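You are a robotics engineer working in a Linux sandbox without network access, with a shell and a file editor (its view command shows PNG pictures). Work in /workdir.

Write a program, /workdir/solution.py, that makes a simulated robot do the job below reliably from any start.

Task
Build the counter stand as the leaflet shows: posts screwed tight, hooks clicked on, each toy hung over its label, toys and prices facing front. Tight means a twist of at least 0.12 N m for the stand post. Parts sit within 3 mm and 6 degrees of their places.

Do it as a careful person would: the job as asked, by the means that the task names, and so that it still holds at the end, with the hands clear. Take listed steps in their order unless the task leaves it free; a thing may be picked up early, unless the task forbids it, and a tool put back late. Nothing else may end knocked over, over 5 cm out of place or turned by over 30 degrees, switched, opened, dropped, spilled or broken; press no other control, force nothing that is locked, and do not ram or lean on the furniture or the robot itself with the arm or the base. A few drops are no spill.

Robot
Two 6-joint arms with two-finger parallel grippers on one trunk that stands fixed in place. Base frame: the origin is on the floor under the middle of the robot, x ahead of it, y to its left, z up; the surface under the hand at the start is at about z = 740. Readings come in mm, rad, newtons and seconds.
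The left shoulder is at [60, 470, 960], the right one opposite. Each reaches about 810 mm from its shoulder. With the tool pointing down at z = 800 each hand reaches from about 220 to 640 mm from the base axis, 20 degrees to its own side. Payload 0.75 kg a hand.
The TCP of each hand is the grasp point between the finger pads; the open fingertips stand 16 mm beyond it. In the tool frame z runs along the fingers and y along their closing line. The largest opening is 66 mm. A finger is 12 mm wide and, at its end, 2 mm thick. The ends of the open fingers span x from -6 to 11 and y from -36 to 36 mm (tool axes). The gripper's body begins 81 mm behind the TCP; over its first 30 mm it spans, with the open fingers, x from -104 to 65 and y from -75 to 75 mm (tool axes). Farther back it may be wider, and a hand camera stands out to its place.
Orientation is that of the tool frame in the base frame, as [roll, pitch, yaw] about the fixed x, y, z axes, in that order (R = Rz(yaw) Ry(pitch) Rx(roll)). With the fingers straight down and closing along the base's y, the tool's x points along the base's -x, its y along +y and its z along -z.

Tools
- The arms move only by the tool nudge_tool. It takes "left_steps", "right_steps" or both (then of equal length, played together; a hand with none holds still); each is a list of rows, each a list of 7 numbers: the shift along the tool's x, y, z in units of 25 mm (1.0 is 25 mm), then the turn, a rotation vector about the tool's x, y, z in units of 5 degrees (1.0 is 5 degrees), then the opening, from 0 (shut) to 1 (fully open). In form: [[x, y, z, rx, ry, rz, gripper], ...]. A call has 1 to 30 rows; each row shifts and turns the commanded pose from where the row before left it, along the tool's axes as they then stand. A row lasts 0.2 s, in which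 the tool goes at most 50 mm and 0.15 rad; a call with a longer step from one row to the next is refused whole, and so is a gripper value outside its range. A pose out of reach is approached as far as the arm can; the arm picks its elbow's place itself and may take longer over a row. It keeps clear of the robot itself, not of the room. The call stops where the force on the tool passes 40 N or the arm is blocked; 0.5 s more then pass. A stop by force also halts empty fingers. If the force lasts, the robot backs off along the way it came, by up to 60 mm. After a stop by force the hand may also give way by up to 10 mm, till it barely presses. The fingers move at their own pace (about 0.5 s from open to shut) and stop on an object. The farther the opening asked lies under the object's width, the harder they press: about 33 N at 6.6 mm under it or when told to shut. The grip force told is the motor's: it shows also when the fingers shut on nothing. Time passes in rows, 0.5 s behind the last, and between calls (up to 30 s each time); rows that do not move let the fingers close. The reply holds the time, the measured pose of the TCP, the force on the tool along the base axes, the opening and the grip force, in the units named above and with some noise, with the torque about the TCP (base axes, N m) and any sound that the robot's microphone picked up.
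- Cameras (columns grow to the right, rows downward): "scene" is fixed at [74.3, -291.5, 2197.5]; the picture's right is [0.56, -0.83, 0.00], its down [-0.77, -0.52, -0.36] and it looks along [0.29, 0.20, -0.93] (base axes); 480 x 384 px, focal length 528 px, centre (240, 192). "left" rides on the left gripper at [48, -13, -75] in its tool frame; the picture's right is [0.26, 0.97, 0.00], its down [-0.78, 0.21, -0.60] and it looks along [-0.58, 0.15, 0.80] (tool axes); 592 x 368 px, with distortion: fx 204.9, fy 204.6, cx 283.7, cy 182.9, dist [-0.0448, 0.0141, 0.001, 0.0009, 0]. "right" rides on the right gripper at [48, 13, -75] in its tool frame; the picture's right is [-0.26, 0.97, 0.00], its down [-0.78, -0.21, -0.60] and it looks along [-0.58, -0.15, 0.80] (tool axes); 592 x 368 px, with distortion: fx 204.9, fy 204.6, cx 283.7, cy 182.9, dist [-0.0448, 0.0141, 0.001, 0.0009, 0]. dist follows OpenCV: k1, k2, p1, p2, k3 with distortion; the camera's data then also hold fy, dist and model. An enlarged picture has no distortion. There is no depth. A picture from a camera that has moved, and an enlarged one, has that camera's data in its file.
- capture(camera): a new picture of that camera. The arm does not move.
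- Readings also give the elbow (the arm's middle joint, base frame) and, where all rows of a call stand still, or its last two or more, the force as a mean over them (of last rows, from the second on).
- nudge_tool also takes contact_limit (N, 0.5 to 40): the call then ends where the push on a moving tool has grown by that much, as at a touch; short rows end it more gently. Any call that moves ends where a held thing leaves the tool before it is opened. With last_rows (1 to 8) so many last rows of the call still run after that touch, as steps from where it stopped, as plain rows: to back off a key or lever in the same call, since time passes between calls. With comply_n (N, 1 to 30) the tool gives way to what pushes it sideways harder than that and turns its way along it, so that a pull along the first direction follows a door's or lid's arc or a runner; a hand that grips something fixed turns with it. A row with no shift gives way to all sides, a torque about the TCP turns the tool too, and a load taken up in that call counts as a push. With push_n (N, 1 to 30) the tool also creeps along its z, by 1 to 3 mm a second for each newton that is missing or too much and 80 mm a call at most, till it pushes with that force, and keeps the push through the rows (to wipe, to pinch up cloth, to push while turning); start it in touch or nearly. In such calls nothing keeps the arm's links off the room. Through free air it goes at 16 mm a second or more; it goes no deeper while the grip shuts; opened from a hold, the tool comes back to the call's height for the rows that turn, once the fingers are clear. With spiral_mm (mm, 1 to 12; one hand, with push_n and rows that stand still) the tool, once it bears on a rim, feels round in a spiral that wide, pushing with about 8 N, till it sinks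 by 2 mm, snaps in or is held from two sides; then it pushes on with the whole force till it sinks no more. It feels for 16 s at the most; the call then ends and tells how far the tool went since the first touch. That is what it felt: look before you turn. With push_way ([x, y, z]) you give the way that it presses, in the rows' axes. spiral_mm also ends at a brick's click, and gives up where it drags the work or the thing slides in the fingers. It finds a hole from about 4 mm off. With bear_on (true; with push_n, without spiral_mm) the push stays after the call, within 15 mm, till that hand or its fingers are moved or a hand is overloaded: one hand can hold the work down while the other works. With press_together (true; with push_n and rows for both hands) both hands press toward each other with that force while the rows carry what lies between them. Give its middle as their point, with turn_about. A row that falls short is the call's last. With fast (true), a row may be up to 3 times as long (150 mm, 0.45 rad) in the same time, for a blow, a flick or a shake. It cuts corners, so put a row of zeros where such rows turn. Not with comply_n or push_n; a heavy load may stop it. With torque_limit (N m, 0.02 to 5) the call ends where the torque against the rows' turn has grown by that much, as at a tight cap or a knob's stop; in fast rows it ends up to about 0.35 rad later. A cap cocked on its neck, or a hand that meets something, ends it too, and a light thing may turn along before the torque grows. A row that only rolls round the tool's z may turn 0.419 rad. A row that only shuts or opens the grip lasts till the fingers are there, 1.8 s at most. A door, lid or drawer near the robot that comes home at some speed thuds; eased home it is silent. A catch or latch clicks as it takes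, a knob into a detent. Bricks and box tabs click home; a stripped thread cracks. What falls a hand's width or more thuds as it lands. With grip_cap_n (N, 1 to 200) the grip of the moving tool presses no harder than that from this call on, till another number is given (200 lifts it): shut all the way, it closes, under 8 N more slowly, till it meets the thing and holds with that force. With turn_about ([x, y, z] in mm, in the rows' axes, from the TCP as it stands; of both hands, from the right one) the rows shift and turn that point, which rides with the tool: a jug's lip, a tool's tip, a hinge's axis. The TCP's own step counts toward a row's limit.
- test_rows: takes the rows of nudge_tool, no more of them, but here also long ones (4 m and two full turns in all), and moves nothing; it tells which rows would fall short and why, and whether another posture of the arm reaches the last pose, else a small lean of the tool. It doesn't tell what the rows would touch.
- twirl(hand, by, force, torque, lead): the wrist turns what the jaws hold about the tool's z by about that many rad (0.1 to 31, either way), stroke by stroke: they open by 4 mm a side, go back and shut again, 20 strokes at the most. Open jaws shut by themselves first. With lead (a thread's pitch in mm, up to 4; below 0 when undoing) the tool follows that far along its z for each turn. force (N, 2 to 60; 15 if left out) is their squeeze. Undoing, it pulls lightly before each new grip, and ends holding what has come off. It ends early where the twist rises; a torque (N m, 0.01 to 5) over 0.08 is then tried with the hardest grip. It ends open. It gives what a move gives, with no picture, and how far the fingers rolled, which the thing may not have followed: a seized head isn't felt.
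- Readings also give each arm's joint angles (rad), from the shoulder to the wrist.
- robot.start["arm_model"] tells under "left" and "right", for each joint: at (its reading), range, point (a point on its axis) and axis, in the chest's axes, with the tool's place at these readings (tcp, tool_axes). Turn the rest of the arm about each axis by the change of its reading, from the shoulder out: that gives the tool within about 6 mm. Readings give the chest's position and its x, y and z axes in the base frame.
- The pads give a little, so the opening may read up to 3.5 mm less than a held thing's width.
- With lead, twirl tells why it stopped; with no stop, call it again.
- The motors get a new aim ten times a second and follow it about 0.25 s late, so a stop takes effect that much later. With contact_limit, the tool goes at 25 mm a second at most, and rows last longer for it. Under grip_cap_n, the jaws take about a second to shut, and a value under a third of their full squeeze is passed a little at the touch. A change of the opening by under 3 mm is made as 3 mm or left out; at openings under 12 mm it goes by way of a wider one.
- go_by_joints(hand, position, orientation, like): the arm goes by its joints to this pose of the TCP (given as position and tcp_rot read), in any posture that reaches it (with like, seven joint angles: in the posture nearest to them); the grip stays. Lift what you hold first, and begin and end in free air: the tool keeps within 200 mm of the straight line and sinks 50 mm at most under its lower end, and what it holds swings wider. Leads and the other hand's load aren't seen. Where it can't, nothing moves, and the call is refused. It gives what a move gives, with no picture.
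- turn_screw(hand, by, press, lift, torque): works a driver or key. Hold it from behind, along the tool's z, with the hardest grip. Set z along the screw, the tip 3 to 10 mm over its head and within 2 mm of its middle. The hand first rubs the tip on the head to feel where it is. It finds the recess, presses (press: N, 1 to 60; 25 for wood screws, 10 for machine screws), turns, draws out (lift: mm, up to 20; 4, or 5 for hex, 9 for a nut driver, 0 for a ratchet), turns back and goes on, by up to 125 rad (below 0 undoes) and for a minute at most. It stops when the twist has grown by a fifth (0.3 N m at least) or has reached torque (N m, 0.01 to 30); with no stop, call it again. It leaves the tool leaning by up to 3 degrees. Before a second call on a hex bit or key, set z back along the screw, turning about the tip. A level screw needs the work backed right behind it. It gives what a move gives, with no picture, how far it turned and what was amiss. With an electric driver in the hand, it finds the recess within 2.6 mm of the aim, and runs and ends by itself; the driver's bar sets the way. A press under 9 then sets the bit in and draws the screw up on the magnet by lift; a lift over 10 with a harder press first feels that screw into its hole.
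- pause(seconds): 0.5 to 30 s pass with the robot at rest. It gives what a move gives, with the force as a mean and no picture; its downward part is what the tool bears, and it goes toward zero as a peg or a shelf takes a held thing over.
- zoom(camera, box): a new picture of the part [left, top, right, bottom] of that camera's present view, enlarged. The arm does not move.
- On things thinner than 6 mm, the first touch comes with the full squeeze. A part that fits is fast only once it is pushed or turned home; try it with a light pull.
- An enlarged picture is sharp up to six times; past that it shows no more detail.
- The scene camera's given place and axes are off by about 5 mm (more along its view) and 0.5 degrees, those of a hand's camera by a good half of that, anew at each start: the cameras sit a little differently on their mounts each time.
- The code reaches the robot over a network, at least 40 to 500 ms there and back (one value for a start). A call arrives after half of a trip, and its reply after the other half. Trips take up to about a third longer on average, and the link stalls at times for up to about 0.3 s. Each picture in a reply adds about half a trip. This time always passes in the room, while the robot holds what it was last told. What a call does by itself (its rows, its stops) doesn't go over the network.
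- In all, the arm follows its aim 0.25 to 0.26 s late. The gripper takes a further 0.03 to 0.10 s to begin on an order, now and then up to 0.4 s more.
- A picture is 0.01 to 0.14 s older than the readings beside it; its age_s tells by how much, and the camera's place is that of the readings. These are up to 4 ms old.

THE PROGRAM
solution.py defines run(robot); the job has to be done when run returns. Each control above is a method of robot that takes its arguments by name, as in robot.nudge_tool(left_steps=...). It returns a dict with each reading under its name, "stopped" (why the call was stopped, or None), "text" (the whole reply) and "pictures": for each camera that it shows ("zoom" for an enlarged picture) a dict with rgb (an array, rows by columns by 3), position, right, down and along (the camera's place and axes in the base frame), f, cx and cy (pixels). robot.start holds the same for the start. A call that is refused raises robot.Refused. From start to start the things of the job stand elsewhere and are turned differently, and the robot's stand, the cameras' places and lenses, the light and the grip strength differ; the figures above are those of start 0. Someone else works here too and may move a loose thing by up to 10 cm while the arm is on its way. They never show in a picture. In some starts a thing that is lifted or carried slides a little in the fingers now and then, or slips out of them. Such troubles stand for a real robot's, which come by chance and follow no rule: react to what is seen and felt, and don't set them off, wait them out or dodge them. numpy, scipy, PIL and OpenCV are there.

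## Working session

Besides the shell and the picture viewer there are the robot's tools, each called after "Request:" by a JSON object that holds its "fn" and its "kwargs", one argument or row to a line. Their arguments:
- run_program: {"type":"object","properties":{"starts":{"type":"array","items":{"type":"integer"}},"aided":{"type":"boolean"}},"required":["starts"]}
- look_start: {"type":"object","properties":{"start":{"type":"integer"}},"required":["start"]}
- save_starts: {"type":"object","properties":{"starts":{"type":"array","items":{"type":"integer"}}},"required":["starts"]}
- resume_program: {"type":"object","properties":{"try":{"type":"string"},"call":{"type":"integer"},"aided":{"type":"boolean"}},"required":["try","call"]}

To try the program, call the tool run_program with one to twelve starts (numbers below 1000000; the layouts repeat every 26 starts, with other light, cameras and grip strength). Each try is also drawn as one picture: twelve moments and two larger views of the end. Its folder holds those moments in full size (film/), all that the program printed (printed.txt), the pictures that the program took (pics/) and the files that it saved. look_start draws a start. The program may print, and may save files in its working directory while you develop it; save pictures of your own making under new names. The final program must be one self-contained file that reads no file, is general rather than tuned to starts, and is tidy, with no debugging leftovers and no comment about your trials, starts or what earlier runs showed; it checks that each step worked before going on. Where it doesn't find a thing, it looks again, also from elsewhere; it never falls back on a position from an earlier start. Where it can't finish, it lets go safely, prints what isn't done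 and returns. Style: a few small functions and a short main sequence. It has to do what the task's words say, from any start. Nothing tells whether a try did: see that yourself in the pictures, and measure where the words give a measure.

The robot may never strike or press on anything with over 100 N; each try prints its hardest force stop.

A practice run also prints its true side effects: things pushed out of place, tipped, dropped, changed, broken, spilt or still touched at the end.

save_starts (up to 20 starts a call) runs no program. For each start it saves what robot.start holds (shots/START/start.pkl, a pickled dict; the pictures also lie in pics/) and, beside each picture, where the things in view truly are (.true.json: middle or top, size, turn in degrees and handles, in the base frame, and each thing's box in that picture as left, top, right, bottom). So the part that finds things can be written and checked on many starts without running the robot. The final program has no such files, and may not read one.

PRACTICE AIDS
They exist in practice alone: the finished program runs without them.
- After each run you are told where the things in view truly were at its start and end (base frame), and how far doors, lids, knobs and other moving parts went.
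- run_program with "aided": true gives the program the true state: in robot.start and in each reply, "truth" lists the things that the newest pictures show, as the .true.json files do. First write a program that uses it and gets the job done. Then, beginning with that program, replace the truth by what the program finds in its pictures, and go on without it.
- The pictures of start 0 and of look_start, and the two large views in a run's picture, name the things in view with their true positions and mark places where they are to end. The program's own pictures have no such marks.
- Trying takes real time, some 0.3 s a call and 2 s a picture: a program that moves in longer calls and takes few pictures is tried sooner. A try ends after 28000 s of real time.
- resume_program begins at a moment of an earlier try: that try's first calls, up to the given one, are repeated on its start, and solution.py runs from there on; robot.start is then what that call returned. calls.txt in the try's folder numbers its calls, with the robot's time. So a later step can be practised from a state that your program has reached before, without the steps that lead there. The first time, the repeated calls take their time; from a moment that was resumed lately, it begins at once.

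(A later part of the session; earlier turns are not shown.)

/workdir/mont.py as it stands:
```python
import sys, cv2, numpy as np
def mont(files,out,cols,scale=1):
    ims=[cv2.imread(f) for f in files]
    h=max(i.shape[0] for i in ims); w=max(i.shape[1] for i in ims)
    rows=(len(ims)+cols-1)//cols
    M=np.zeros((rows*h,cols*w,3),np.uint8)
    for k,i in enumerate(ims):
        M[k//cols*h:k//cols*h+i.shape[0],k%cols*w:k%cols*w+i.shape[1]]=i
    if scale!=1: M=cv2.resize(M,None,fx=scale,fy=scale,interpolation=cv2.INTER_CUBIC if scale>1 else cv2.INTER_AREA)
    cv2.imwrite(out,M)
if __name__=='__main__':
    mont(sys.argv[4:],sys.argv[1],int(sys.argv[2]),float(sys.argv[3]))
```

Request:
{"fn": "run_program", "kwargs": {
  "starts": [9,13,14,15,16,18,19,20,21,23,24,25]
}}

```text
start 9: the program ran to its end; ended at 644 s after 265 calls; force stops 0; side effects: none; picture: runs/037_start9/film.png
truly, at the start (base frame, mm): stand base middle [522.0, 50.0, 752.0], turned -89.0 degrees; hook bar middle [410.0, 50.0, 765.0], turned -90.0 degrees; yellow toy card middle [355.0, 254.0, 754.0], turned -63.0 degrees; blue toy card middle [582.0, 369.0, 751.0], turned 117.0 degrees; green toy card middle [279.0, 280.0, 758.0], turned 103.0 degrees; pink toy card middle [369.0, 559.0, 751.0], turned -16.0 degrees; price ticket holder middle [652.0, -329.0, 753.0], turned 177.0 degrees; price ticket holder middle [308.0, -421.0, 753.0], turned -13.0 degrees; price ticket holder middle [475.0, -440.0, 753.0], turned 22.0 degrees; price ticket holder middle [383.0, -329.0, 753.0], turned -68.0 degrees; header sign middle [325.0, -44.0, 770.0], turned -97.0 degrees; stand post middle [697.0, 342.0, 864.0], turned -67.0 degrees; stand post middle [727.0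, 272.0, 864.0], turned -67.0 degrees; display hook middle [519.0, -207.0, 782.0], turned -77.0 degrees; display hook middle [530.0, -251.0, 782.0], turned -77.0 degrees; display hook middle [540.0, -296.0, 782.0], turned -77.0 degrees
truly, at the end (base frame, mm): stand base middle [522.0, 50.0, 752.0], turned -89.0 degrees; hook bar middle [410.0, 50.0, 765.0], turned -90.0 degrees; yellow toy card middle [355.0, 254.0, 754.0], turned -63.0 degrees; blue toy card middle [582.0, 369.0, 751.0], turned 117.0 degrees; green toy card middle [279.0, 280.0, 758.0], turned 103.0 degrees; pink toy card middle [369.0, 559.0, 751.0], turned -16.0 degrees; price ticket holder middle [652.0, -329.0, 753.0], turned 177.0 degrees; price ticket holder middle [308.0, -421.0, 753.0], turned -13.0 degrees; price ticket holder middle [475.0, -440.0, 753.0], turned 22.0 degrees; price ticket holder middle [383.0, -329.0, 753.0], turned -68.0 degrees; header sign middle [325.0, -44.0, 770.0], turned -97.0 degrees; stand post middle [697.0, 342.0, 864.0], turned -67.0 degrees; stand post middle [727.0, 272.0, 864.0], turned -67.0 degrees; display hook middle [519.0, -207.0, 782.0], turned -77.0 degrees; display hook middle [530.0, -251.0, 782.0], turned -77.0 degrees; display hook middle [540.0, -296.0, 782.0], turned -77.0 degrees
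Not done: post, post, bar, hook, hook, hook, hook, toy card, toy card, toy card, toy card, price holder, price holder, price holder, price holder, header

start 13: the program ran to its end; ended at 560 s after 208 calls; force stops 0; side effects: none; picture: runs/037_start13/film.png
truly, at the start (base frame, mm): stand base middle [544.0, -31.0, 752.0], turned -89.0 degrees; hook bar middle [410.0, 29.0, 765.0], turned 90.0 degrees; yellow toy card middle [576.0, 170.0, 761.0], turned -17.0 degrees; blue toy card middle [303.0, 379.0, 771.0], turned 110.0 degrees; green toy card middle [539.0, 480.0, 751.0], turned 67.0 degrees; pink toy card middle [472.0, 313.0, 751.0], turned 143.0 degrees; price ticket holder middle [447.0, -452.0, 753.0], turned 179.0 degrees; price ticket holder middle [288.0, -499.0, 753.0], turned 15.0 degrees; price ticket holder middle [349.0, -229.0, 753.0], turned -39.0 degrees; price ticket holder middle [276.0, -346.0, 753.0], turned -15.0 degrees; header sign middle [334.0, 0.0, 770.0], turned -94.0 degrees; stand post middle [599.0, 359.0, 864.0], turned -51.0 degrees; stand post middle [647.0, 300.0, 864.0], turned -51.0 degrees; display hook middle [506.0, -266.0, 782.0], turned -90.0 degrees; display hook middle [506.0, -312.0, 782.0], turned -90.0 degrees; display hook middle [506.0, -358.0, 782.0], turned -90.0 degrees
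truly, at the end (base frame, mm): stand base middle [544.0, -31.0, 752.0], turned -89.0 degrees; hook bar middle [410.0, 29.0, 765.0], turned 90.0 degrees; yellow toy card middle [576.0, 170.0, 761.0], turned -17.0 degrees; blue toy card middle [303.0, 379.0, 771.0], turned 110.0 degrees; green toy card middle [539.0, 480.0, 751.0], turned 67.0 degrees; pink toy card middle [472.0, 313.0, 751.0], turned 143.0 degrees; price ticket holder middle [447.0, -452.0, 753.0], turned 179.0 degrees; price ticket holder middle [288.0, -499.0, 753.0], turned 15.0 degrees; price ticket holder middle [349.0, -229.0, 753.0], turned -39.0 degrees; price ticket holder middle [276.0, -346.0, 753.0], turned -15.0 degrees; header sign middle [334.0, 0.0, 770.0], turned -94.0 degrees; stand post middle [599.0, 359.0, 864.0], turned -51.0 degrees; stand post middle [647.0, 300.0, 864.0], turned -51.0 degrees; display hook middle [506.0, -266.0, 782.0], turned -90.0 degrees; display hook middle [506.0, -312.0, 782.0], turned -90.0 degrees; display hook middle [506.0, -358.0, 782.0], turned -90.0 degrees
Not done: post, post, bar, hook, hook, hook, hook, toy card, toy card, toy card, toy card, price holder, price holder, price holder, price holder, header

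start 14: the program ran to its end; ended at 36 s after 28 calls; force stops 0; side effects: none; picture: runs/037_start14/film.png
truly, at the start (base frame, mm): stand base middle [498.0, 40.0, 752.0], turned -86.0 degrees; hook bar middle [347.0, 41.0, 765.0], turned 84.0 degrees; yellow toy card middle [601.0, 518.0, 751.0], turned 113.0 degrees; blue toy card middle [424.0, 554.0, 751.0], turned 161.0 degrees; green toy card middle [261.0, 461.0, 755.0], turned -165.0 degrees; pink toy card middle [349.0, 543.0, 766.0], turned 127.0 degrees; price ticket holder middle [355.0, -407.0, 753.0], turned 81.0 degrees; price ticket holder middle [437.0, -246.0, 753.0], turned -16.0 degrees; price ticket holder middle [452.0, -328.0, 753.0], turned -111.0 degrees; price ticket holder middle [392.0, -380.0, 753.0], turned 88.0 degrees; header sign middle [256.0, 104.0, 770.0], turned -94.0 degrees; stand post middle [454.0, 369.0, 864.0], turned -79.0 degrees; stand post middle [468.0, 294.0, 864.0], turned -79.0 degrees; display hook middle [535.0, -242.0, 782.0], turned -90.0 degrees; display hook middle [535.0, -288.0, 782.0], turned -90.0 degrees; display hook middle [535.0, -334.0, 782.0], turned -90.0 degrees
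truly, at the end (base frame, mm): stand base middle [498.0, 40.0, 752.0], turned -86.0 degrees; hook bar middle [347.0, 41.0, 765.0], turned 84.0 degrees; yellow toy card middle [601.0, 518.0, 751.0], turned 113.0 degrees; blue toy card middle [424.0, 554.0, 751.0], turned 161.0 degrees; green toy card middle [261.0, 461.0, 755.0], turned -165.0 degrees; pink toy card middle [349.0, 543.0, 766.0], turned 127.0 degrees; price ticket holder middle [355.0, -407.0, 753.0], turned 81.0 degrees; price ticket holder middle [437.0, -246.0, 753.0], turned -16.0 degrees; price ticket holder middle [452.0, -328.0, 753.0], turned -111.0 degrees; price ticket holder middle [392.0, -380.0, 753.0], turned 88.0 degrees; header sign middle [256.0, 104.0, 770.0], turned -94.0 degrees; stand post middle [454.0, 369.0, 864.0], turned -79.0 degrees; stand post middle [468.0, 294.0, 864.0], turned -79.0 degrees; display hook middle [535.0, -242.0, 782.0], turned -90.0 degrees; display hook middle [535.0, -288.0, 782.0], turned -90.0 degrees; display hook middle [535.0, -334.0, 782.0], turned -90.0 degrees
Mishap: the left arm fell short
Mishap: the left arm fell short
Not done: post, post, bar, hook, hook, hook, hook, toy card, toy card, toy card, toy card, price holder, price holder, price holder, price holder, header

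start 15: the program ran to its end; ended at 387 s after 158 calls; force stops 0; side effects: none; picture: runs/037_start15/film.png
truly, at the start (base frame, mm): stand base middle [541.0, 140.0, 752.0], turned -95.0 degrees; hook bar middle [381.0, 148.0, 765.0], turned -78.0 degrees; yellow toy card middle [339.0, 579.0, 751.0], turned -37.0 degrees; blue toy card middle [603.0, 583.0, 751.0], turned -123.0 degrees; green toy card middle [314.0, 466.0, 754.0], turned -95.0 degrees; pink toy card middle [480.0, 540.0, 751.0], turned -178.0 degrees; price ticket holder middle [354.0, -357.0, 753.0], turned 138.0 degrees; price ticket holder middle [360.0, -188.0, 753.0], turned -101.0 degrees; price ticket holder middle [361.0, -87.0, 753.0], turned 8.0 degrees; price ticket holder middle [428.0, -131.0, 753.0], turned 65.0 degrees; header sign middle [297.0, 67.0, 770.0], turned -88.0 degrees; stand post middle [585.0, 463.0, 864.0], turned -90.0 degrees; stand post middle [585.0, 387.0, 864.0], turned -90.0 degrees; display hook middle [562.0, -128.0, 770.0], turned -122.0 degrees; display hook middle [566.0, -189.0, 782.0], turned -96.0 degrees; display hook middle [561.0, -235.0, 782.0], turned -96.0 degrees
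truly, at the end (base frame, mm): stand base middle [541.0, 140.0, 752.0], turned -95.0 degrees; hook bar middle [381.0, 148.0, 765.0], turned -78.0 degrees; yellow toy card middle [339.0, 579.0, 751.0], turned -37.0 degrees; blue toy card middle [603.0, 583.0, 751.0], turned -123.0 degrees; green toy card middle [314.0, 466.0, 754.0], turned -95.0 degrees; pink toy card middle [480.0, 540.0, 751.0], turned -178.0 degrees; price ticket holder middle [354.0, -357.0, 753.0], turned 138.0 degrees; price ticket holder middle [360.0, -188.0, 753.0], turned -101.0 degrees; price ticket holder middle [361.0, -87.0, 753.0], turned 8.0 degrees; price ticket holder middle [428.0, -131.0, 753.0], turned 65.0 degrees; header sign middle [297.0, 67.0, 770.0], turned -88.0 degrees; stand post middle [585.0, 463.0, 864.0], turned -90.0 degrees; stand post middle [585.0, 387.0, 864.0], turned -90.0 degrees; display hook middle [562.0, -128.0, 770.0], turned -122.0 degrees; display hook middle [566.0, -189.0, 782.0], turned -96.0 degrees; display hook middle [561.0, -235.0, 782.0], turned -96.0 degrees
Not done: post, post, bar, hook, hook, hook, hook, toy card, toy card, toy card, toy card, price holder, price holder, price holder, price holder, header

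start 16: the program ran to its end; ended at 594 s after 242 calls; force stops 0; side effects: none; picture: runs/037_start16/film.png
truly, at the start (base frame, mm): stand base middle [559.0, 52.0, 752.0], turned -94.0 degrees; hook bar middle [417.0, -204.0, 765.0], turned -98.0 degrees; yellow toy card middle [481.0, 473.0, 751.0], turned -117.0 degrees; blue toy card middle [298.0, 345.0, 751.0], turned -27.0 degrees; green toy card middle [507.0, 318.0, 751.0], turned -83.0 degrees; pink toy card middle [701.0, 492.0, 751.0], turned 58.0 degrees; price ticket holder middle [297.0, -367.0, 753.0], turned -84.0 degrees; price ticket holder middle [618.0, -439.0, 753.0], turned 18.0 degrees; price ticket holder middle [471.0, -465.0, 753.0], turned 177.0 degrees; price ticket holder middle [333.0, -269.0, 753.0], turned 38.0 degrees; header sign middle [331.0, 46.0, 770.0], turned -87.0 degrees; stand post middle [665.0, 384.0, 864.0], turned -112.0 degrees; stand post middle [637.0, 313.0, 864.0], turned -112.0 degrees; display hook middle [557.0, -244.0, 782.0], turned -73.0 degrees; display hook middle [571.0, -288.0, 782.0], turned -73.0 degrees; display hook middle [584.0, -332.0, 782.0], turned -73.0 degrees
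truly, at the end (base frame, mm): stand base middle [559.0, 52.0, 752.0], turned -94.0 degrees; hook bar middle [417.0, -204.0, 765.0], turned -98.0 degrees; yellow toy card middle [481.0, 473.0, 751.0], turned -117.0 degrees; blue toy card middle [298.0, 345.0, 751.0], turned -27.0 degrees; green toy card middle [507.0, 318.0, 751.0], turned -83.0 degrees; pink toy card middle [701.0, 492.0, 751.0], turned 58.0 degrees; price ticket holder middle [297.0, -367.0, 753.0], turned -84.0 degrees; price ticket holder middle [618.0, -439.0, 753.0], turned 18.0 degrees; price ticket holder middle [471.0, -465.0, 753.0], turned 177.0 degrees; price ticket holder middle [333.0, -269.0, 753.0], turned 38.0 degrees; header sign middle [331.0, 46.0, 770.0], turned -87.0 degrees; stand post middle [665.0, 384.0, 864.0], turned -112.0 degrees; stand post middle [637.0, 313.0, 864.0], turned -112.0 degrees; display hook middle [557.0, -244.0, 782.0], turned -73.0 degrees; display hook middle [571.0, -288.0, 782.0], turned -73.0 degrees; display hook middle [584.0, -332.0, 782.0], turned -73.0 degrees
Not done: post, post, bar, hook, hook, hook, hook, toy card, toy card, toy card, toy card, price holder, price holder, price holder, price holder, header

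start 18: the program ran to its end; ended at 38 s after 24 calls; force stops 0; side effects: none; picture: runs/037_start18/film.png
truly, at the start (base frame, mm): stand base middle [467.0, -68.0, 752.0], turned -92.0 degrees; hook bar middle [362.0, -100.0, 765.0], turned -89.0 degrees; yellow toy card middle [639.0, 280.0, 751.0], turned 165.0 degrees; blue toy card middle [286.0, 266.0, 757.0], turned 156.0 degrees; green toy card middle [632.0, 70.0, 751.0], turned 96.0 degrees; pink toy card middle [430.0, 312.0, 751.0], turned -138.0 degrees; price ticket holder middle [355.0, -343.0, 753.0], turned 50.0 degrees; price ticket holder middle [405.0, -422.0, 753.0], turned -83.0 degrees; price ticket holder middle [633.0, -166.0, 753.0], turned 49.0 degrees; price ticket holder middle [252.0, -369.0, 753.0], turned -119.0 degrees; header sign middle [263.0, -77.0, 770.0], turned 97.0 degrees; stand post middle [535.0, 313.0, 864.0], turned -90.0 degrees; stand post middle [535.0, 237.0, 864.0], turned -90.0 degrees; display hook middle [558.0, -326.0, 782.0], turned -95.0 degrees; display hook middle [555.0, -372.0, 782.0], turned -95.0 degrees; display hook middle [551.0, -418.0, 782.0], turned -95.0 degrees
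truly, at the end (base frame, mm): stand base middle [467.0, -68.0, 752.0], turned -92.0 degrees; hook bar middle [362.0, -100.0, 765.0], turned -89.0 degrees; yellow toy card middle [639.0, 280.0, 751.0], turned 165.0 degrees; blue toy card middle [286.0, 266.0, 757.0], turned 156.0 degrees; green toy card middle [632.0, 70.0, 751.0], turned 96.0 degrees; pink toy card middle [430.0, 312.0, 751.0], turned -138.0 degrees; price ticket holder middle [355.0, -343.0, 753.0], turned 50.0 degrees; price ticket holder middle [405.0, -422.0, 753.0], turned -83.0 degrees; price ticket holder middle [633.0, -166.0, 753.0], turned 49.0 degrees; price ticket holder middle [252.0, -369.0, 753.0], turned -119.0 degrees; header sign middle [263.0, -77.0, 770.0], turned 97.0 degrees; stand post middle [535.0, 313.0, 864.0], turned -90.0 degrees; stand post middle [535.0, 237.0, 864.0], turned -90.0 degrees; display hook middle [558.0, -326.0, 782.0], turned -95.0 degrees; display hook middle [555.0, -372.0, 782.0], turned -95.0 degrees; display hook middle [551.0, -418.0, 782.0], turned -95.0 degrees
Mishap: the left arm cannot follow a straight line here
Not done: post, post, bar, hook, hook, hook, hook, toy card, toy card, toy card, toy card, price holder, price holder, price holder, price holder, header

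start 19: the program ran to its end; ended at 374 s after 151 calls; force stops 0; side effects: none; picture: runs/037_start19/film.png
truly, at the start (base frame, mm): stand base middle [531.0, 7.0, 752.0], turned 87.0 degrees; hook bar middle [394.0, -28.0, 765.0], turned 89.0 degrees; yellow toy card middle [465.0, 281.0, 751.0], turned -106.0 degrees; blue toy card middle [481.0, 499.0, 751.0], turned -47.0 degrees; green toy card middle [259.0, 384.0, 754.0], turned -76.0 degrees; pink toy card middle [278.0, 470.0, 754.0], turned -160.0 degrees; price ticket holder middle [320.0, -31.0, 753.0], turned -109.0 degrees; price ticket holder middle [385.0, -298.0, 753.0], turned -46.0 degrees; price ticket holder middle [316.0, -424.0, 753.0], turned -3.0 degrees; price ticket holder middle [314.0, -182.0, 753.0], turned 132.0 degrees; header sign middle [260.0, 41.0, 770.0], turned -88.0 degrees; stand post middle [609.0, 359.0, 864.0], turned -107.0 degrees; stand post middle [587.0, 286.0, 864.0], turned -107.0 degrees; display hook middle [573.0, -234.0, 766.0], turned 103.0 degrees; display hook middle [525.0, -305.0, 782.0], turned -96.0 degrees; display hook middle [520.0, -351.0, 782.0], turned -96.0 degrees
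truly, at the end (base frame, mm): stand base middle [531.0, 7.0, 752.0], turned 87.0 degrees; hook bar middle [394.0, -28.0, 765.0], turned 89.0 degrees; yellow toy card middle [465.0, 281.0, 751.0], turned -106.0 degrees; blue toy card middle [481.0, 499.0, 751.0], turned -47.0 degrees; green toy card middle [259.0, 384.0, 754.0], turned -76.0 degrees; pink toy card middle [278.0, 470.0, 754.0], turned -160.0 degrees; price ticket holder middle [320.0, -31.0, 753.0], turned -109.0 degrees; price ticket holder middle [385.0, -298.0, 753.0], turned -46.0 degrees; price ticket holder middle [316.0, -424.0, 753.0], turned -3.0 degrees; price ticket holder middle [314.0, -182.0, 753.0], turned 132.0 degrees; header sign middle [260.0, 41.0, 770.0], turned -88.0 degrees; stand post middle [609.0, 359.0, 864.0], turned -107.0 degrees; stand post middle [587.0, 286.0, 864.0], turned -107.0 degrees; display hook middle [573.0, -234.0, 766.0], turned 103.0 degrees; display hook middle [525.0, -305.0, 782.0], turned -96.0 degrees; display hook middle [520.0, -351.0, 782.0], turned -96.0 degrees
Not done: post, post, bar, hook, hook, hook, hook, toy card, toy card, toy card, toy card, price holder, price holder, price holder, price holder, header

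start 20: the program ran to its end; ended at 36 s after 27 calls; force stops 0; side effects: none; picture: runs/037_start20/film.png
truly, at the start (base frame, mm): stand base middle [564.0, 37.0, 752.0], turned -89.0 degrees; hook bar middle [429.0, 98.0, 765.0], turned -97.0 degrees; yellow toy card middle [380.0, 555.0, 751.0], turned -67.0 degrees; blue toy card middle [318.0, 330.0, 755.0], turned -25.0 degrees; green toy card middle [581.0, 505.0, 751.0], turned -165.0 degrees; pink toy card middle [566.0, 320.0, 751.0], turned -85.0 degrees; price ticket holder middle [386.0, -396.0, 753.0], turned -51.0 degrees; price ticket holder middle [414.0, -307.0, 753.0], turned -72.0 degrees; price ticket holder middle [556.0, -429.0, 753.0], turned 155.0 degrees; price ticket holder middle [332.0, -364.0, 753.0], turned 92.0 degrees; header sign middle [308.0, -52.0, 770.0], turned 82.0 degrees; stand post middle [708.0, 299.0, 864.0], turned -105.0 degrees; stand post middle [688.0, 226.0, 864.0], turned -105.0 degrees; display hook middle [581.0, -203.0, 782.0], turned -102.0 degrees; display hook middle [571.0, -248.0, 782.0], turned -102.0 degrees; display hook middle [562.0, -293.0, 782.0], turned -102.0 degrees
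truly, at the end (base frame, mm): stand base middle [564.0, 37.0, 752.0], turned -89.0 degrees; hook bar middle [429.0, 98.0, 765.0], turned -97.0 degrees; yellow toy card middle [380.0, 555.0, 751.0], turned -67.0 degrees; blue toy card middle [318.0, 330.0, 755.0], turned -25.0 degrees; green toy card middle [581.0, 505.0, 751.0], turned -165.0 degrees; pink toy card middle [566.0, 320.0, 751.0], turned -85.0 degrees; price ticket holder middle [386.0, -396.0, 753.0], turned -51.0 degrees; price ticket holder middle [414.0, -307.0, 753.0], turned -72.0 degrees; price ticket holder middle [556.0, -429.0, 753.0], turned 155.0 degrees; price ticket holder middle [332.0, -364.0, 753.0], turned 92.0 degrees; header sign middle [308.0, -52.0, 770.0], turned 82.0 degrees; stand post middle [708.0, 299.0, 864.0], turned -105.0 degrees; stand post middle [688.0, 226.0, 864.0], turned -105.0 degrees; display hook middle [581.0, -203.0, 782.0], turned -102.0 degrees; display hook middle [571.0, -248.0, 782.0], turned -102.0 degrees; display hook middle [562.0, -293.0, 782.0], turned -102.0 degrees
Mishap: the right arm fell short
Mishap: the right arm fell short
Not done: post, post, bar, hook, hook, hook, hook, toy card, toy card, toy card, toy card, price holder, price holder, price holder, price holder, header

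start 21: the program ran to its end; ended at 377 s after 156 calls; force stops 0; side effects: none; picture: runs/037_start21/film.png
truly, at the start (base frame, mm): stand base middle [525.0, -50.0, 752.0], turned -90.0 degrees; hook bar middle [410.0, -50.0, 765.0], turned -90.0 degrees; yellow toy card middle [685.0, 230.0, 751.0], turned -174.0 degrees; blue toy card middle [386.0, 428.0, 752.0], turned 34.0 degrees; green toy card middle [271.0, 207.0, 751.0], turned 92.0 degrees; pink toy card middle [458.0, 420.0, 751.0], turned 150.0 degrees; price ticket holder middle [329.0, -289.0, 753.0], turned -174.0 degrees; price ticket holder middle [392.0, -362.0, 753.0], turned -170.0 degrees; price ticket holder middle [455.0, -449.0, 753.0], turned 139.0 degrees; price ticket holder middle [630.0, -227.0, 753.0], turned 57.0 degrees; header sign middle [322.0, -50.0, 770.0], turned -90.0 degrees; stand post middle [585.0, 313.0, 864.0], turned -90.0 degrees; stand post middle [585.0, 237.0, 864.0], turned -90.0 degrees; display hook middle [556.0, -316.0, 782.0], turned -90.0 degrees; display hook middle [556.0, -362.0, 782.0], turned -90.0 degrees; display hook middle [556.0, -408.0, 782.0], turned -90.0 degrees
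truly, at the end (base frame, mm): stand base middle [525.0, -50.0, 752.0], turned -90.0 degrees; hook bar middle [410.0, -50.0, 765.0], turned -90.0 degrees; yellow toy card middle [685.0, 230.0, 751.0], turned -174.0 degrees; blue toy card middle [386.0, 428.0, 752.0], turned 34.0 degrees; green toy card middle [271.0, 207.0, 751.0], turned 92.0 degrees; pink toy card middle [458.0, 420.0, 751.0], turned 150.0 degrees; price ticket holder middle [329.0, -289.0, 753.0], turned -174.0 degrees; price ticket holder middle [392.0, -362.0, 753.0], turned -170.0 degrees; price ticket holder middle [455.0, -449.0, 753.0], turned 139.0 degrees; price ticket holder middle [630.0, -227.0, 753.0], turned 57.0 degrees; header sign middle [322.0, -50.0, 770.0], turned -90.0 degrees; stand post middle [585.0, 313.0, 864.0], turned -90.0 degrees; stand post middle [585.0, 237.0, 864.0], turned -90.0 degrees; display hook middle [556.0, -316.0, 782.0], turned -90.0 degrees; display hook middle [556.0, -362.0, 782.0], turned -90.0 degrees; display hook middle [556.0, -408.0, 782.0], turned -90.0 degrees
Not done: post, post, bar, hook, hook, hook, hook, toy card, toy card, toy card, toy card, price holder, price holder, price holder, price holder, header

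start 23: the program ran to its end; ended at 414 s after 154 calls; force stops 0; side effects: none; picture: runs/037_start23/film.png
truly, at the start (base frame, mm): stand base middle [540.0, 37.0, 752.0], turned -92.0 degrees; hook bar middle [408.0, 76.0, 765.0], turned -90.0 degrees; yellow toy card middle [287.0, 486.0, 751.0], turned -91.0 degrees; blue toy card middle [535.0, 563.0, 751.0], turned -107.0 degrees; green toy card middle [737.0, 364.0, 751.0], turned 19.0 degrees; pink toy card middle [502.0, 309.0, 751.0], turned 91.0 degrees; price ticket holder middle [510.0, -399.0, 753.0], turned 2.0 degrees; price ticket holder middle [409.0, -220.0, 753.0], turned 115.0 degrees; price ticket holder middle [336.0, -210.0, 753.0], turned 32.0 degrees; price ticket holder middle [412.0, -362.0, 753.0], turned 107.0 degrees; header sign middle [316.0, 59.0, 770.0], turned 81.0 degrees; stand post middle [542.0, 463.0, 864.0], turned -90.0 degrees; stand post middle [542.0, 387.0, 864.0], turned -90.0 degrees; display hook middle [581.0, -162.0, 754.0], turned 88.0 degrees; display hook middle [556.0, -262.0, 782.0], turned -90.0 degrees; display hook middle [556.0, -308.0, 782.0], turned -90.0 degrees
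truly, at the end (base frame, mm): stand base middle [540.0, 37.0, 752.0], turned -92.0 degrees; hook bar middle [408.0, 76.0, 765.0], turned -90.0 degrees; yellow toy card middle [287.0, 486.0, 751.0], turned -91.0 degrees; blue toy card middle [535.0, 563.0, 751.0], turned -107.0 degrees; green toy card middle [737.0, 364.0, 751.0], turned 19.0 degrees; pink toy card middle [502.0, 309.0, 751.0], turned 91.0 degrees; price ticket holder middle [510.0, -399.0, 753.0], turned 2.0 degrees; price ticket holder middle [409.0, -220.0, 753.0], turned 115.0 degrees; price ticket holder middle [336.0, -210.0, 753.0], turned 32.0 degrees; price ticket holder middle [412.0, -362.0, 753.0], turned 107.0 degrees; header sign middle [316.0, 59.0, 770.0], turned 81.0 degrees; stand post middle [542.0, 463.0, 864.0], turned -90.0 degrees; stand post middle [542.0, 387.0, 864.0], turned -90.0 degrees; display hook middle [581.0, -162.0, 754.0], turned 88.0 degrees; display hook middle [556.0, -262.0, 782.0], turned -90.0 degrees; display hook middle [556.0, -308.0, 782.0], turned -90.0 degrees
Not done: post, post, bar, hook, hook, hook, hook, toy card, toy card, toy card, toy card, price holder, price holder, price holder, price holder, header

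start 24: the program ran to its end; ended at 401 s after 162 calls; force stops 0; side effects: none; picture: runs/037_start24/film.png
truly, at the start (base frame, mm): stand base middle [460.0, 103.0, 752.0], turned -89.0 degrees; hook bar middle [349.0, 123.0, 765.0], turned -88.0 degrees; yellow toy card middle [689.0, 194.0, 751.0], turned -61.0 degrees; blue toy card middle [425.0, 634.0, 751.0], turned -65.0 degrees; green toy card middle [463.0, 458.0, 751.0], turned -114.0 degrees; pink toy card middle [265.0, 454.0, 755.0], turned 148.0 degrees; price ticket holder middle [266.0, -363.0, 753.0], turned 100.0 degrees; price ticket holder middle [406.0, -275.0, 753.0], turned -155.0 degrees; price ticket holder middle [391.0, -134.0, 753.0], turned 151.0 degrees; price ticket holder middle [406.0, -420.0, 753.0], turned 160.0 degrees; header sign middle [297.0, 18.0, 770.0], turned 90.0 degrees; stand post middle [583.0, 492.0, 864.0], turned -91.0 degrees; stand post middle [581.0, 416.0, 864.0], turned -91.0 degrees; display hook middle [553.0, -156.0, 782.0], turned -86.0 degrees; display hook middle [557.0, -202.0, 782.0], turned -86.0 degrees; display hook middle [560.0, -248.0, 782.0], turned -86.0 degrees
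truly, at the end (base frame, mm): stand base middle [460.0, 103.0, 752.0], turned -89.0 degrees; hook bar middle [349.0, 123.0, 765.0], turned -88.0 degrees; yellow toy card middle [689.0, 194.0, 751.0], turned -61.0 degrees; blue toy card middle [425.0, 634.0, 751.0], turned -65.0 degrees; green toy card middle [463.0, 458.0, 751.0], turned -114.0 degrees; pink toy card middle [265.0, 454.0, 755.0], turned 148.0 degrees; price ticket holder middle [266.0, -363.0, 753.0], turned 100.0 degrees; price ticket holder middle [406.0, -275.0, 753.0], turned -155.0 degrees; price ticket holder middle [391.0, -134.0, 753.0], turned 151.0 degrees; price ticket holder middle [406.0, -420.0, 753.0], turned 160.0 degrees; header sign middle [297.0, 18.0, 770.0], turned 90.0 degrees; stand post middle [583.0, 492.0, 864.0], turned -91.0 degrees; stand post middle [581.0, 416.0, 864.0], turned -91.0 degrees; display hook middle [553.0, -156.0, 782.0], turned -86.0 degrees; display hook middle [557.0, -202.0, 782.0], turned -86.0 degrees; display hook middle [560.0, -248.0, 782.0], turned -86.0 degrees
Not done: post, post, bar, hook, hook, hook, hook, toy card, toy card, toy card, toy card, price holder, price holder, price holder, price holder, header

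start 25: the program ran to its end; ended at 46 s after 28 calls; force stops 0; side effects: none; picture: runs/037_start25/film.png
truly, at the start (base frame, mm): stand base middle [491.0, 70.0, 752.0], turned -88.0 degrees; hook bar middle [349.0, 101.0, 765.0], turned -90.0 degrees; yellow toy card middle [372.0, 595.0, 751.0], turned 137.0 degrees; blue toy card middle [473.0, 433.0, 751.0], turned -5.0 degrees; green toy card middle [446.0, 352.0, 751.0], turned 9.0 degrees; pink toy card middle [259.0, 435.0, 756.0], turned -165.0 degrees; price ticket holder middle [285.0, -331.0, 753.0], turned 135.0 degrees; price ticket holder middle [291.0, -177.0, 753.0], turned -86.0 degrees; price ticket holder middle [235.0, -210.0, 753.0], turned 131.0 degrees; price ticket holder middle [355.0, -197.0, 753.0], turned -29.0 degrees; header sign middle [263.0, 80.0, 770.0], turned -81.0 degrees; stand post middle [604.0, 391.0, 864.0], turned -107.0 degrees; stand post middle [583.0, 318.0, 864.0], turned -107.0 degrees; display hook middle [506.0, -166.0, 782.0], turned -90.0 degrees; display hook middle [506.0, -212.0, 782.0], turned -90.0 degrees; display hook middle [506.0, -258.0, 782.0], turned -90.0 degrees
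truly, at the end (base frame, mm): stand base middle [491.0, 70.0, 752.0], turned -88.0 degrees; hook bar middle [349.0, 101.0, 765.0], turned -90.0 degrees; yellow toy card middle [372.0, 595.0, 751.0], turned 137.0 degrees; blue toy card middle [473.0, 433.0, 751.0], turned -5.0 degrees; green toy card middle [446.0, 352.0, 751.0], turned 9.0 degrees; pink toy card middle [259.0, 435.0, 756.0], turned -165.0 degrees; price ticket holder middle [285.0, -331.0, 753.0], turned 135.0 degrees; price ticket holder middle [291.0, -177.0, 753.0], turned -86.0 degrees; price ticket holder middle [235.0, -210.0, 753.0], turned 131.0 degrees; price ticket holder middle [355.0, -197.0, 753.0], turned -29.0 degrees; header sign middle [263.0, 80.0, 770.0], turned -81.0 degrees; stand post middle [604.0, 391.0, 864.0], turned -107.0 degrees; stand post middle [583.0, 318.0, 864.0], turned -107.0 degrees; display hook middle [506.0, -166.0, 782.0], turned -90.0 degrees; display hook middle [506.0, -212.0, 782.0], turned -90.0 degrees; display hook middle [506.0, -258.0, 782.0], turned -90.0 degrees
Mishap: the left arm fell short
Mishap: the left arm fell short
Not done: post, post, bar, hook, hook, hook, hook, toy card, toy card, toy card, toy card, price holder, price holder, price holder, price holder, header
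```

```bash
cd /workdir; for d in runs/037_*; do echo == $d $(./lg $(basename $d) CHECKP); ./lg $(basename $d) 'BADBODY|MISSING \[.+\]|MISHAP|TEXT|ASTRAY' 150; done; du -sh runs; df -h . | tail -1
```

```text
== runs/037_start13 207 CHECKPOINT seen
207 BADBODY price ticket holder [288.0, -499.0, 753.0] price holder [-12 151 -2.] tilt 0 0 dyaw -29
== runs/037_start14
8 ASTRAY [0.35 -1.08 0.63 0 1.66 0] [-2.79 0.26 0.63 3.14 2.1 0] ['t: 23.6', 'left_position: [-108.4, 408.0, 1493.6]', 'left_tcp_rot: [0.01, 1.215, 0.
25 TEXT ['left hand out of reach, approached as far as the arm can: row 5 (row 5: joint 5 at its end (1 is at the shoulder); short by 16.0 mm and 0.05
25 MISHAP the left arm fell short [66.0, 66.0]
26 TEXT ['left hand out of reach, approached as far as the arm can: row 2 (row 2: joint 5 at its end (1 is at the shoulder); short by 25.0 mm and 0.03
26 MISHAP the left arm fell short [66.0, 66.0]
== runs/037_start15 157 CHECKPOINT seen
== runs/037_start16 240 CHECKPOINT seen
240 BADBODY display hook [571.0, -288.0, 782.0] hook [-5 1 -11.] tilt 3 6 dyaw 7
== runs/037_start18
0 MISHAP the left arm cannot follow a straight line here [66.0, 66.0]
== runs/037_start19 150 CHECKPOINT seen
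== runs/037_start20
7 ASTRAY [-0.11 -1.06 0.79 0 1.84 0] [3.03 0.08 0.8 -3.14 2.45 0] ['t: 24.1', 'right_position: [-54.2, -457.2, 1446.0]', 'right_tcp_rot: [0.456, 1.567
24 TEXT ['right hand out of reach, approached as far as the arm can: row 4 (row 4: joint 5 at its end (1 is at the shoulder); short by 23.0 mm and 0.1
24 MISHAP the right arm fell short [66.1, 66.1]
25 TEXT ['right hand out of reach, approached as far as the arm can: row 2 (row 2: joint 5 at its end (1 is at the shoulder); short by 8.0 mm and 0.05
25 MISHAP the right arm fell short [66.1, 66.1]
== runs/037_start21 155 CHECKPOINT seen
== runs/037_start23 153 CHECKPOINT seen
153 BADBODY price ticket holder [409.0, -220.0, 753.0] price holder [-74 12 0.] tilt 0 1 dyaw -83
== runs/037_start24 161 CHECKPOINT seen
161 BADBODY price ticket holder [406.0, -275.0, 753.0] price holder [-18 141 -1.] tilt 0 0 dyaw -53
== runs/037_start25
8 ASTRAY [0.83 -1.41 0.9 0 0.88 0] [-2.31 0.32 0.9 3.14 1.59 0] ['t: 26.6', 'left_position: [-184.1, 199.6, 1513.5]', 'left_tcp_rot: [0.003, 0.359, 0.
25 TEXT ['left hand out of reach, approached as far as the arm can: row 8 (row 8: joint 5 at its end (1 is at the shoulder); short by 16.0 mm and 0.05
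25 MISHAP the left arm fell short [66.1, 66.1]
26 TEXT ['left hand out of reach, approached as far as the arm can: row 2 (row 2: joint 5 at its end (1 is at the shoulder); short by 26.0 mm and 0.05
26 MISHAP the left arm fell short [66.1, 66.1]
== runs/037_start9 264 CHECKPOINT seen
264 BADBODY green toy card [279.0, 280.0, 758.0] toy card [76 -26 -5.] tilt 118 -27 dyaw -166
264 BADBODY price ticket holder [383.0, -329.0, 753.0] price holder [-79 -92 -0.] tilt 0 1 dyaw 55
264 BADBODY price ticket holder [475.0, -440.0, 753.0] price holder [-4 -3 -2.] tilt 0 7 dyaw -180
264 MISSING ['toy card', 'price holder']
6.1G	runs
/dev/vda        252G  7.7G   74G  10% /
```

```bash
cd /workdir && for s in 13 23 24 9; do echo == $s; ./lg 037_start$s 'CAND price|CONFIRM price|fit ._price|PRINT price' 110 | sed -E 's/inno \[[^]]*\]//; s/price.holder//' | tr '\n' ';' | cut -c1-2600; echo; done
```

```text
== 13
114 CAND  0.9 [0.88 0.86] [353 -228 751.];117 PRINT  1 [0.84];117 fit r_ ok 0.92 sur 0.2  at [352.7 -227.8 750.3];119 PRINT  0 [0.35];119 fit r_ ok 0.99 sur 10.9  at [351.8 -228.6 752];119 CONFIRM  True [351.78 -228.57 752.05];119 CAND  0.88 [0.85 0.8] [285 -351 738.];121 PRINT  1 [0.85];121 fit r_ ok 0.94 sur 3.7  at [282.2 -345.9 749.4];123 PRINT  0 [0.35];123 fit r_ ok 0.96 sur 5.1  at [281.2 -347.3 750.6];123 CONFIRM  True [281.22 -347.26 750.57];123 CAND  0.85 [0.82 0.82] [453 -453 751.];125 PRINT  0 [0.35];125 fit r_ ok 0.98 sur 0.3  at [453.3 -450.8 749.2];127 PRINT  0 [0.9];127 fit r_ ok 0.93 sur 0.3  at [453.1 -451.1 749.6];127 CONFIRM  True [453.14 -451.05 749.61];127 CAND  0.82 [0.78 0.8] [294 -501 747.];129 fit r_ ok 0.94 sur 9.4  at [291.8 -491.6 734.5];131 fit r_ FAIL 0.26 sur 1.0  at [291.8 -491.6 734.5];133 fit r_ ok 0.67 sur 8.8  at [292.1 -492 735.8];133 CONFIRM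  False [292.09 -491.99 735.78];133 CAND  0.71 [0.48 0.47] [552 -476 755.];133 CAND  0.67 [0.57] [555 -478 750.];135 fit r_ ok 0.88 sur 14.9  at [554.1 -464.9 740.7];137 fit r_ FAIL 0.42 sur 2.0  at [554.1 -464.9 740.7];139 fit r_ ok 0.89 sur 11.1  at [550.8 -467.8 748.1];139 CONFIRM  True [550.76 -467.84 748.1];

== 23
110 CAND  0.88 [0.71 0.71] [419 -362 747.];114 PRINT  0 [0.35];114 fit r_ ok 0.86 sur 2.0  at [414.2 -361 751.1];116 PRINT  0 [0.9];116 fit r_ ok 0.93 sur 4.1  at [412.1 -361.2 750.2];116 CONFIRM  True [412.06 -361.16 750.16];116 CAND  0.86 [0.7 0.7] [417 -216 743.];118 fit r_ ok 0.90 sur 27.6  at [441.3 -191.6 713.5];120 fit r_ FAIL 0.01 sur 0.1  at [441.3 -191.6 713.5];123 fit r_ ok 0.87 sur 3.9  at [442.5 -191.9 714.7];123 CONFIRM  False [442.46 -191.88 714.72];123 CAND  0.85 [0.68 0.68] [342 -203 735.];125 PRINT  0 [0.9];125 fit r_ ok 0.88 sur 4.1  at [336.6 -208.3 752.7];127 PRINT  0 [0.35];127 fit r_ ok 0.98 sur 3.3  at [336.8 -209 752.7];127 CONFIRM  True [336.8 -209.04 752.74];127 CAND  0.84 [0.7 0.69] [514 -399 754.];129 PRINT  1 [0.91];129 fit r_ ok 0.97 sur 1.1  at [511.2 -398.8 748.4];131 PRINT  0 [0.35];131 fit r_ ok 0.90 sur 0.6  at [510.9 -399 748.5];131 CONFIRM  True [510.91 -399.03 748.54];131 CAND  0.73 [0.73 0.73] [613 -429 748.];133 fit r_ ok 0.89 sur 7.0  at [598.5 -431 759.5];135 fit r_ FAIL 0.26 sur 0.2  at [598.5 -431 759.5];137 fit r_ ok 0.68 sur 4.1  at [599 -431.7 760.6];137 CONFIRM  True [598.98 -431.73 760.56];

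== 24
112 CAND  0.88 [0.9 0.9 0.47] [412 -275 752.];115 fit r_ FAIL 0.60 sur 1.9  at [412.1 -275 751.9];115 CONFIRM  False [412.09 -274.96 751.86];115 CAND  0.86 [0.85 0.66] [396 -134 753.];117 PRINT  0 [0.35];117 fit r_ ok 0.95 sur 0.7  at [394.6 -130.5 754];120 PRINT  0 [0.9];120 fit r_ ok 0.96 sur 4.7  at [393.5 -131.9 752.6];120 CONFIRM  True [393.54 -131.85 752.58];120 CAND  0.83 [0.81 0.81] [271 -363 753.];123 PRINT  0 [0.35];123 fit r_ ok 0.88 sur 0.5  at [268.5 -362 752.6];125 PRINT  0 [0.9];125 fit r_ ok 0.98 sur 1.6  at [268 -361.6 752.7];125 CONFIRM  True [268 -361.63 752.7];125 CAND  0.81 [0.75 0.74] [411 -425 747.];127 PRINT  0 [0.35];127 fit r_ ok 0.98 sur 1.3  at [407.7 -419.4 750.5];129 PRINT  0 [0.91];129 fit r_ ok 0.99 sur 0.8  at [408 -418.8 750.5];129 CONFIRM  True [407.97 -418.84 750.46];129 CAND  0.56 [0.28 0.38 0.4 0.31] [319 390 734.];129 CAND  0.55 [0.55 0.31] [572 -217 736.];131 PRINT  0 [0.35];131 fit r_ ok 0.77 sur 5.9  at [564.6 -211.5 751.7];133 fit r_ FAIL 0.30 sur 0.4  at [564.6 -211.5 751.7];135 PRINT  0 [0.35];135 fit r_ ok 0.63 sur 5.5  at [564.3 -210.9 751.5];135 CONFIRM  False [564.3 -210.88 751.49];135 CAND  0.55 [0.59 0.62 0.31 0.35] [564 -161 764.];137 fit r_ ok 0.83 sur 4.4  at [565.2 -161.6 750.2];139 fit r_ ok 0.90 sur 13.5  at [565.8 -161.5 748.5];139 CONFIRM  True [565.78 -161.54 748.52];

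== 9
103 CAND  0.9 [0.83 0.84] [482 -440 753.];107 PRINT  1 [0.35];107 fit r_ ok 0.85 sur 0.6  at [479 -442.2 754];109 fit r_ FAIL 0.52 sur 4.7  at [479 -442.2 754];111 fit r_ ok 0.88 sur 1.0  at [479.3 -442.2 753.6];111 CONFIRM  True [479.26 -442.24 753.56];111 CAND  0.86 [0.71 0.73] [314 -418 749.];113 fit r_ ok 0.98 sur 1.7  at [318.4 -418.8 738.8];115 fit r_ FAIL 0.28 sur 14.5  at [318.4 -418.8 738.8];117 fit r_ FAIL 0.41 sur 8.8  at [318.4 -418.8 738.8];117 CONFIRM  False [318.44 -418.81 738.83];117 CAND  0.86 [0.63 0.64] [395 -323 741.];119 fit r_ FAIL 0.50 sur 0.7  at [395 -323.1 741.5];119 CONFIRM  False [395.02 -323.08 741.51];119 CAND  0.82 [0.79 0.61] [660 -329 754.];119 CONFIRM  False [395.02 -323.08 741.51];119 CAND  0.53 [0.46 0.48] [540 -362 755.];146 CAND  0.86 [0.72 0.71] [317 -418 744.];149 PRINT  1 [0.9];149 fit r_ ok 0.97 sur 1.2  at [313.9 -418.2 752.4];151 PRINT  0 [0.35];151 fit r_ ok 0.92 sur 2.8  at [312.9 -419.6 752.4];151 CONFIRM  True [312.93 -419.6 752.44];151 CAND  0.86 [0.7 0.7] [395 -323 741.];154 fit r_ ok 0.82 sur 24.9  at [422.4 -308.6 706.7];156 fit r_ FAIL 0.02 sur 0.0  at [422.4 -308.6 706.7];158 fit r_ ok 0.86 sur 12.2  at [426.5 -306.1 702];158 CONFIRM  False [426.5 -306.12 701.97];158 CAND  0.82 [0.79 0.79] [660 -329 754.];160 PRINT  0 [0.35];160 fit r_ ok 0.65 sur 0.1  at [662 -327.8 748.2];162 PRINT  0 [0.91];162 fit r_ ok 0.90 sur 11.1  at [658.7 -328.8 749.8];162 CONFIRM  True [658.71 -328.84 749.78];162 CAND  0.4 [0.41 0.43 0.24 0.28] [293 314 750.];165 fit l_ ok 0.62 sur 8.9  at [295.7 322.8 744.2];167 fit l_ FAIL 0.13 sur 0.0  at [295.7 322.8 744.2];169 fit l_ FAIL 0.31 sur 3.1  at [295.7 322.8 744.2];169 CONFIRM  False [295.66 322.85 744.24];169 CAND  0.38 [0.24 0.25] [807 -450 753.];169 CAND  0.34 [0.3 0.31] [481 -441 754.];169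 CAND  0.34 [0.32 0.36] [278 305 748.];171 fit l_ FAIL 0.35 sur 0.1  at [278.3 305.2 747.6];171 CONFIRM  False [278.3 305.2 747.57];184 CAND  0.46 [0.36 0.49 0.45 0.35 0.38] [306 309 753.];186 fit l_ FAIL 0.55 sur 9.0  at [306.3 308.3 750.4];186 CONFIRM  False [306.35 308.35 750.4];186 CAND  0.42 [0.32 0.29] [399 79 753.];186 CAND  0.35 [0.27 0.4 0.37 0.38 0.26] [279 296 753.];188 fit l_ ok 0.74 sur 7.9  at [287.4 283.4 755.8];190 PRINT  3 [0.4];190 fit l_ ok 0.66 sur 7.7  at [287 283.7 757.3];190 CONFIRM  False [287 283.74 757.29];202 CAND  0.49 [0.22 0.41] [388 569 733.];204 fit l_ FAIL 0.50 sur 0.3  at [356.2 597.4 747.3];204 CONFIRM  False [356.21 597.42 747.32];204 CAND  0.47 [0.33 0.33 0.37] [544 392 756.];206 fit l_ ok 0.73 sur 9.0  at [546.1 384.6 754];208 fit l_ FAIL 0.20 sur 1.
```

```bash
cd /workdir/runs && python ../mont.py ../tmp/m.png 4 .66 037_start13/fits/01{29,31,35,39}_*.jpg 037_start23/fits/01{18,23,33,37}_*.jpg 037_start24/fits/01{15,37,39}_*.jpg 037_start9/fits/01{09,13,15,19,54,88,90}_*.jpg;  ../lg 037_start9 'CAND toy|CONFIRM toy|fit ._toy' 110 | sed -E 's/inno \[[^]]*\]//; s/toy.card//' | tr '\n' ';' | cut -c1-1800
```

```text
91 CAND  0.97 [0.95 0.95 0.75 0.89] [589 373 750.];93 fit l_ ok 0.96 sur 1.8  at [588.7 368.6 752.8];95 fit l_ ok 0.97 sur 1.1  at [588.5 369.2 752.8];95 CONFIRM  True [588.53 369.19 752.81];95 CAND  0.92 [0.88 0.86 0.79 0.79] [375 559 753.];97 fit l_ ok 0.98 sur 0.3  at [376.2 560.6 750.7];99 fit l_ ok 0.92 sur 1.2  at [375.7 560.8 750.5];99 CONFIRM  True [375.68 560.78 750.54];99 CAND  0.63 [0.6 0.57 0.58 0.52] [361 265 743.];101 fit l_ ok 0.89 sur 2.5  at [361.3 254.8 752.3];103 fit l_ ok 0.99 sur 0.7  at [361.1 254.7 753.5];103 CONFIRM  True [361.06 254.74 753.48];139 CAND  0.45 [0.27 0.27 0.24] [297 -416 793.];139 CAND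  0.45 [0.36 0.37] [286 252 795.];142 fit l_ FAIL 0.15 sur 0.6  at [285.8 252.2 794.7];142 CONFIRM  False [285.83 252.23 794.73];142 CAND  0.44 [0.32 0.32] [626 -354 794.];142 CAND  0.37 [0.33 0.34] [272 316 750.];144 fit l_ FAIL 0.34 sur 7.0  at [263.3 299.4 747.3];144 CONFIRM  False [263.28 299.39 747.27];144 CAND  0.36 [0.21] [308 -440 795.];144 CAND  0.35 [0.33 0.31 0.31 0.3] [590 374 749.];144 CAND  0.35 [0.23 0.24 0.3 0.24 0.25 0.24] [348 265 741.];144 CAND  0.35 [0.25 0.25] [392 -339 786.];144 CAND  0.34 [0.34 0.24 0.27] [306 316 739.];146 fit l_ FAIL 0.43 sur 3.8  at [306.9 308.4 754.1];146 CONFIRM  False [306.87 308.42 754.07];176 CAND  0.38 [0.32 0.31 0.3 0.3] [262 309 751.];176 CAND  0.37 [0.35 0.36 0.29 0.3 0.32 0.27] [303 255 781.];178 fit l_ ok 0.62 sur 6.0  at [301.3 251.3 792.7];180 fit l_ FAIL 0.37 sur 1.5  at [301.3 251.3 792.7];182 fit l_ FAIL 0.14 sur 0.1  at [301.3 251.3 792.7];182 CONFIRM  False [301.34 251.25 792.73];182 CAND  0.35 [0.26 0.24 0.33 0.27 0.22 0.27] [336 269 739.];182 CAND  0.34 [0.34 0.33] [327 296 750.];184 fit l_ FAIL 0.45 sur 6.2  at [329.1 281.9 743.8];184 CONFIRM  False [329.14 281.94 743.85];202 CAND  0.39 [
```

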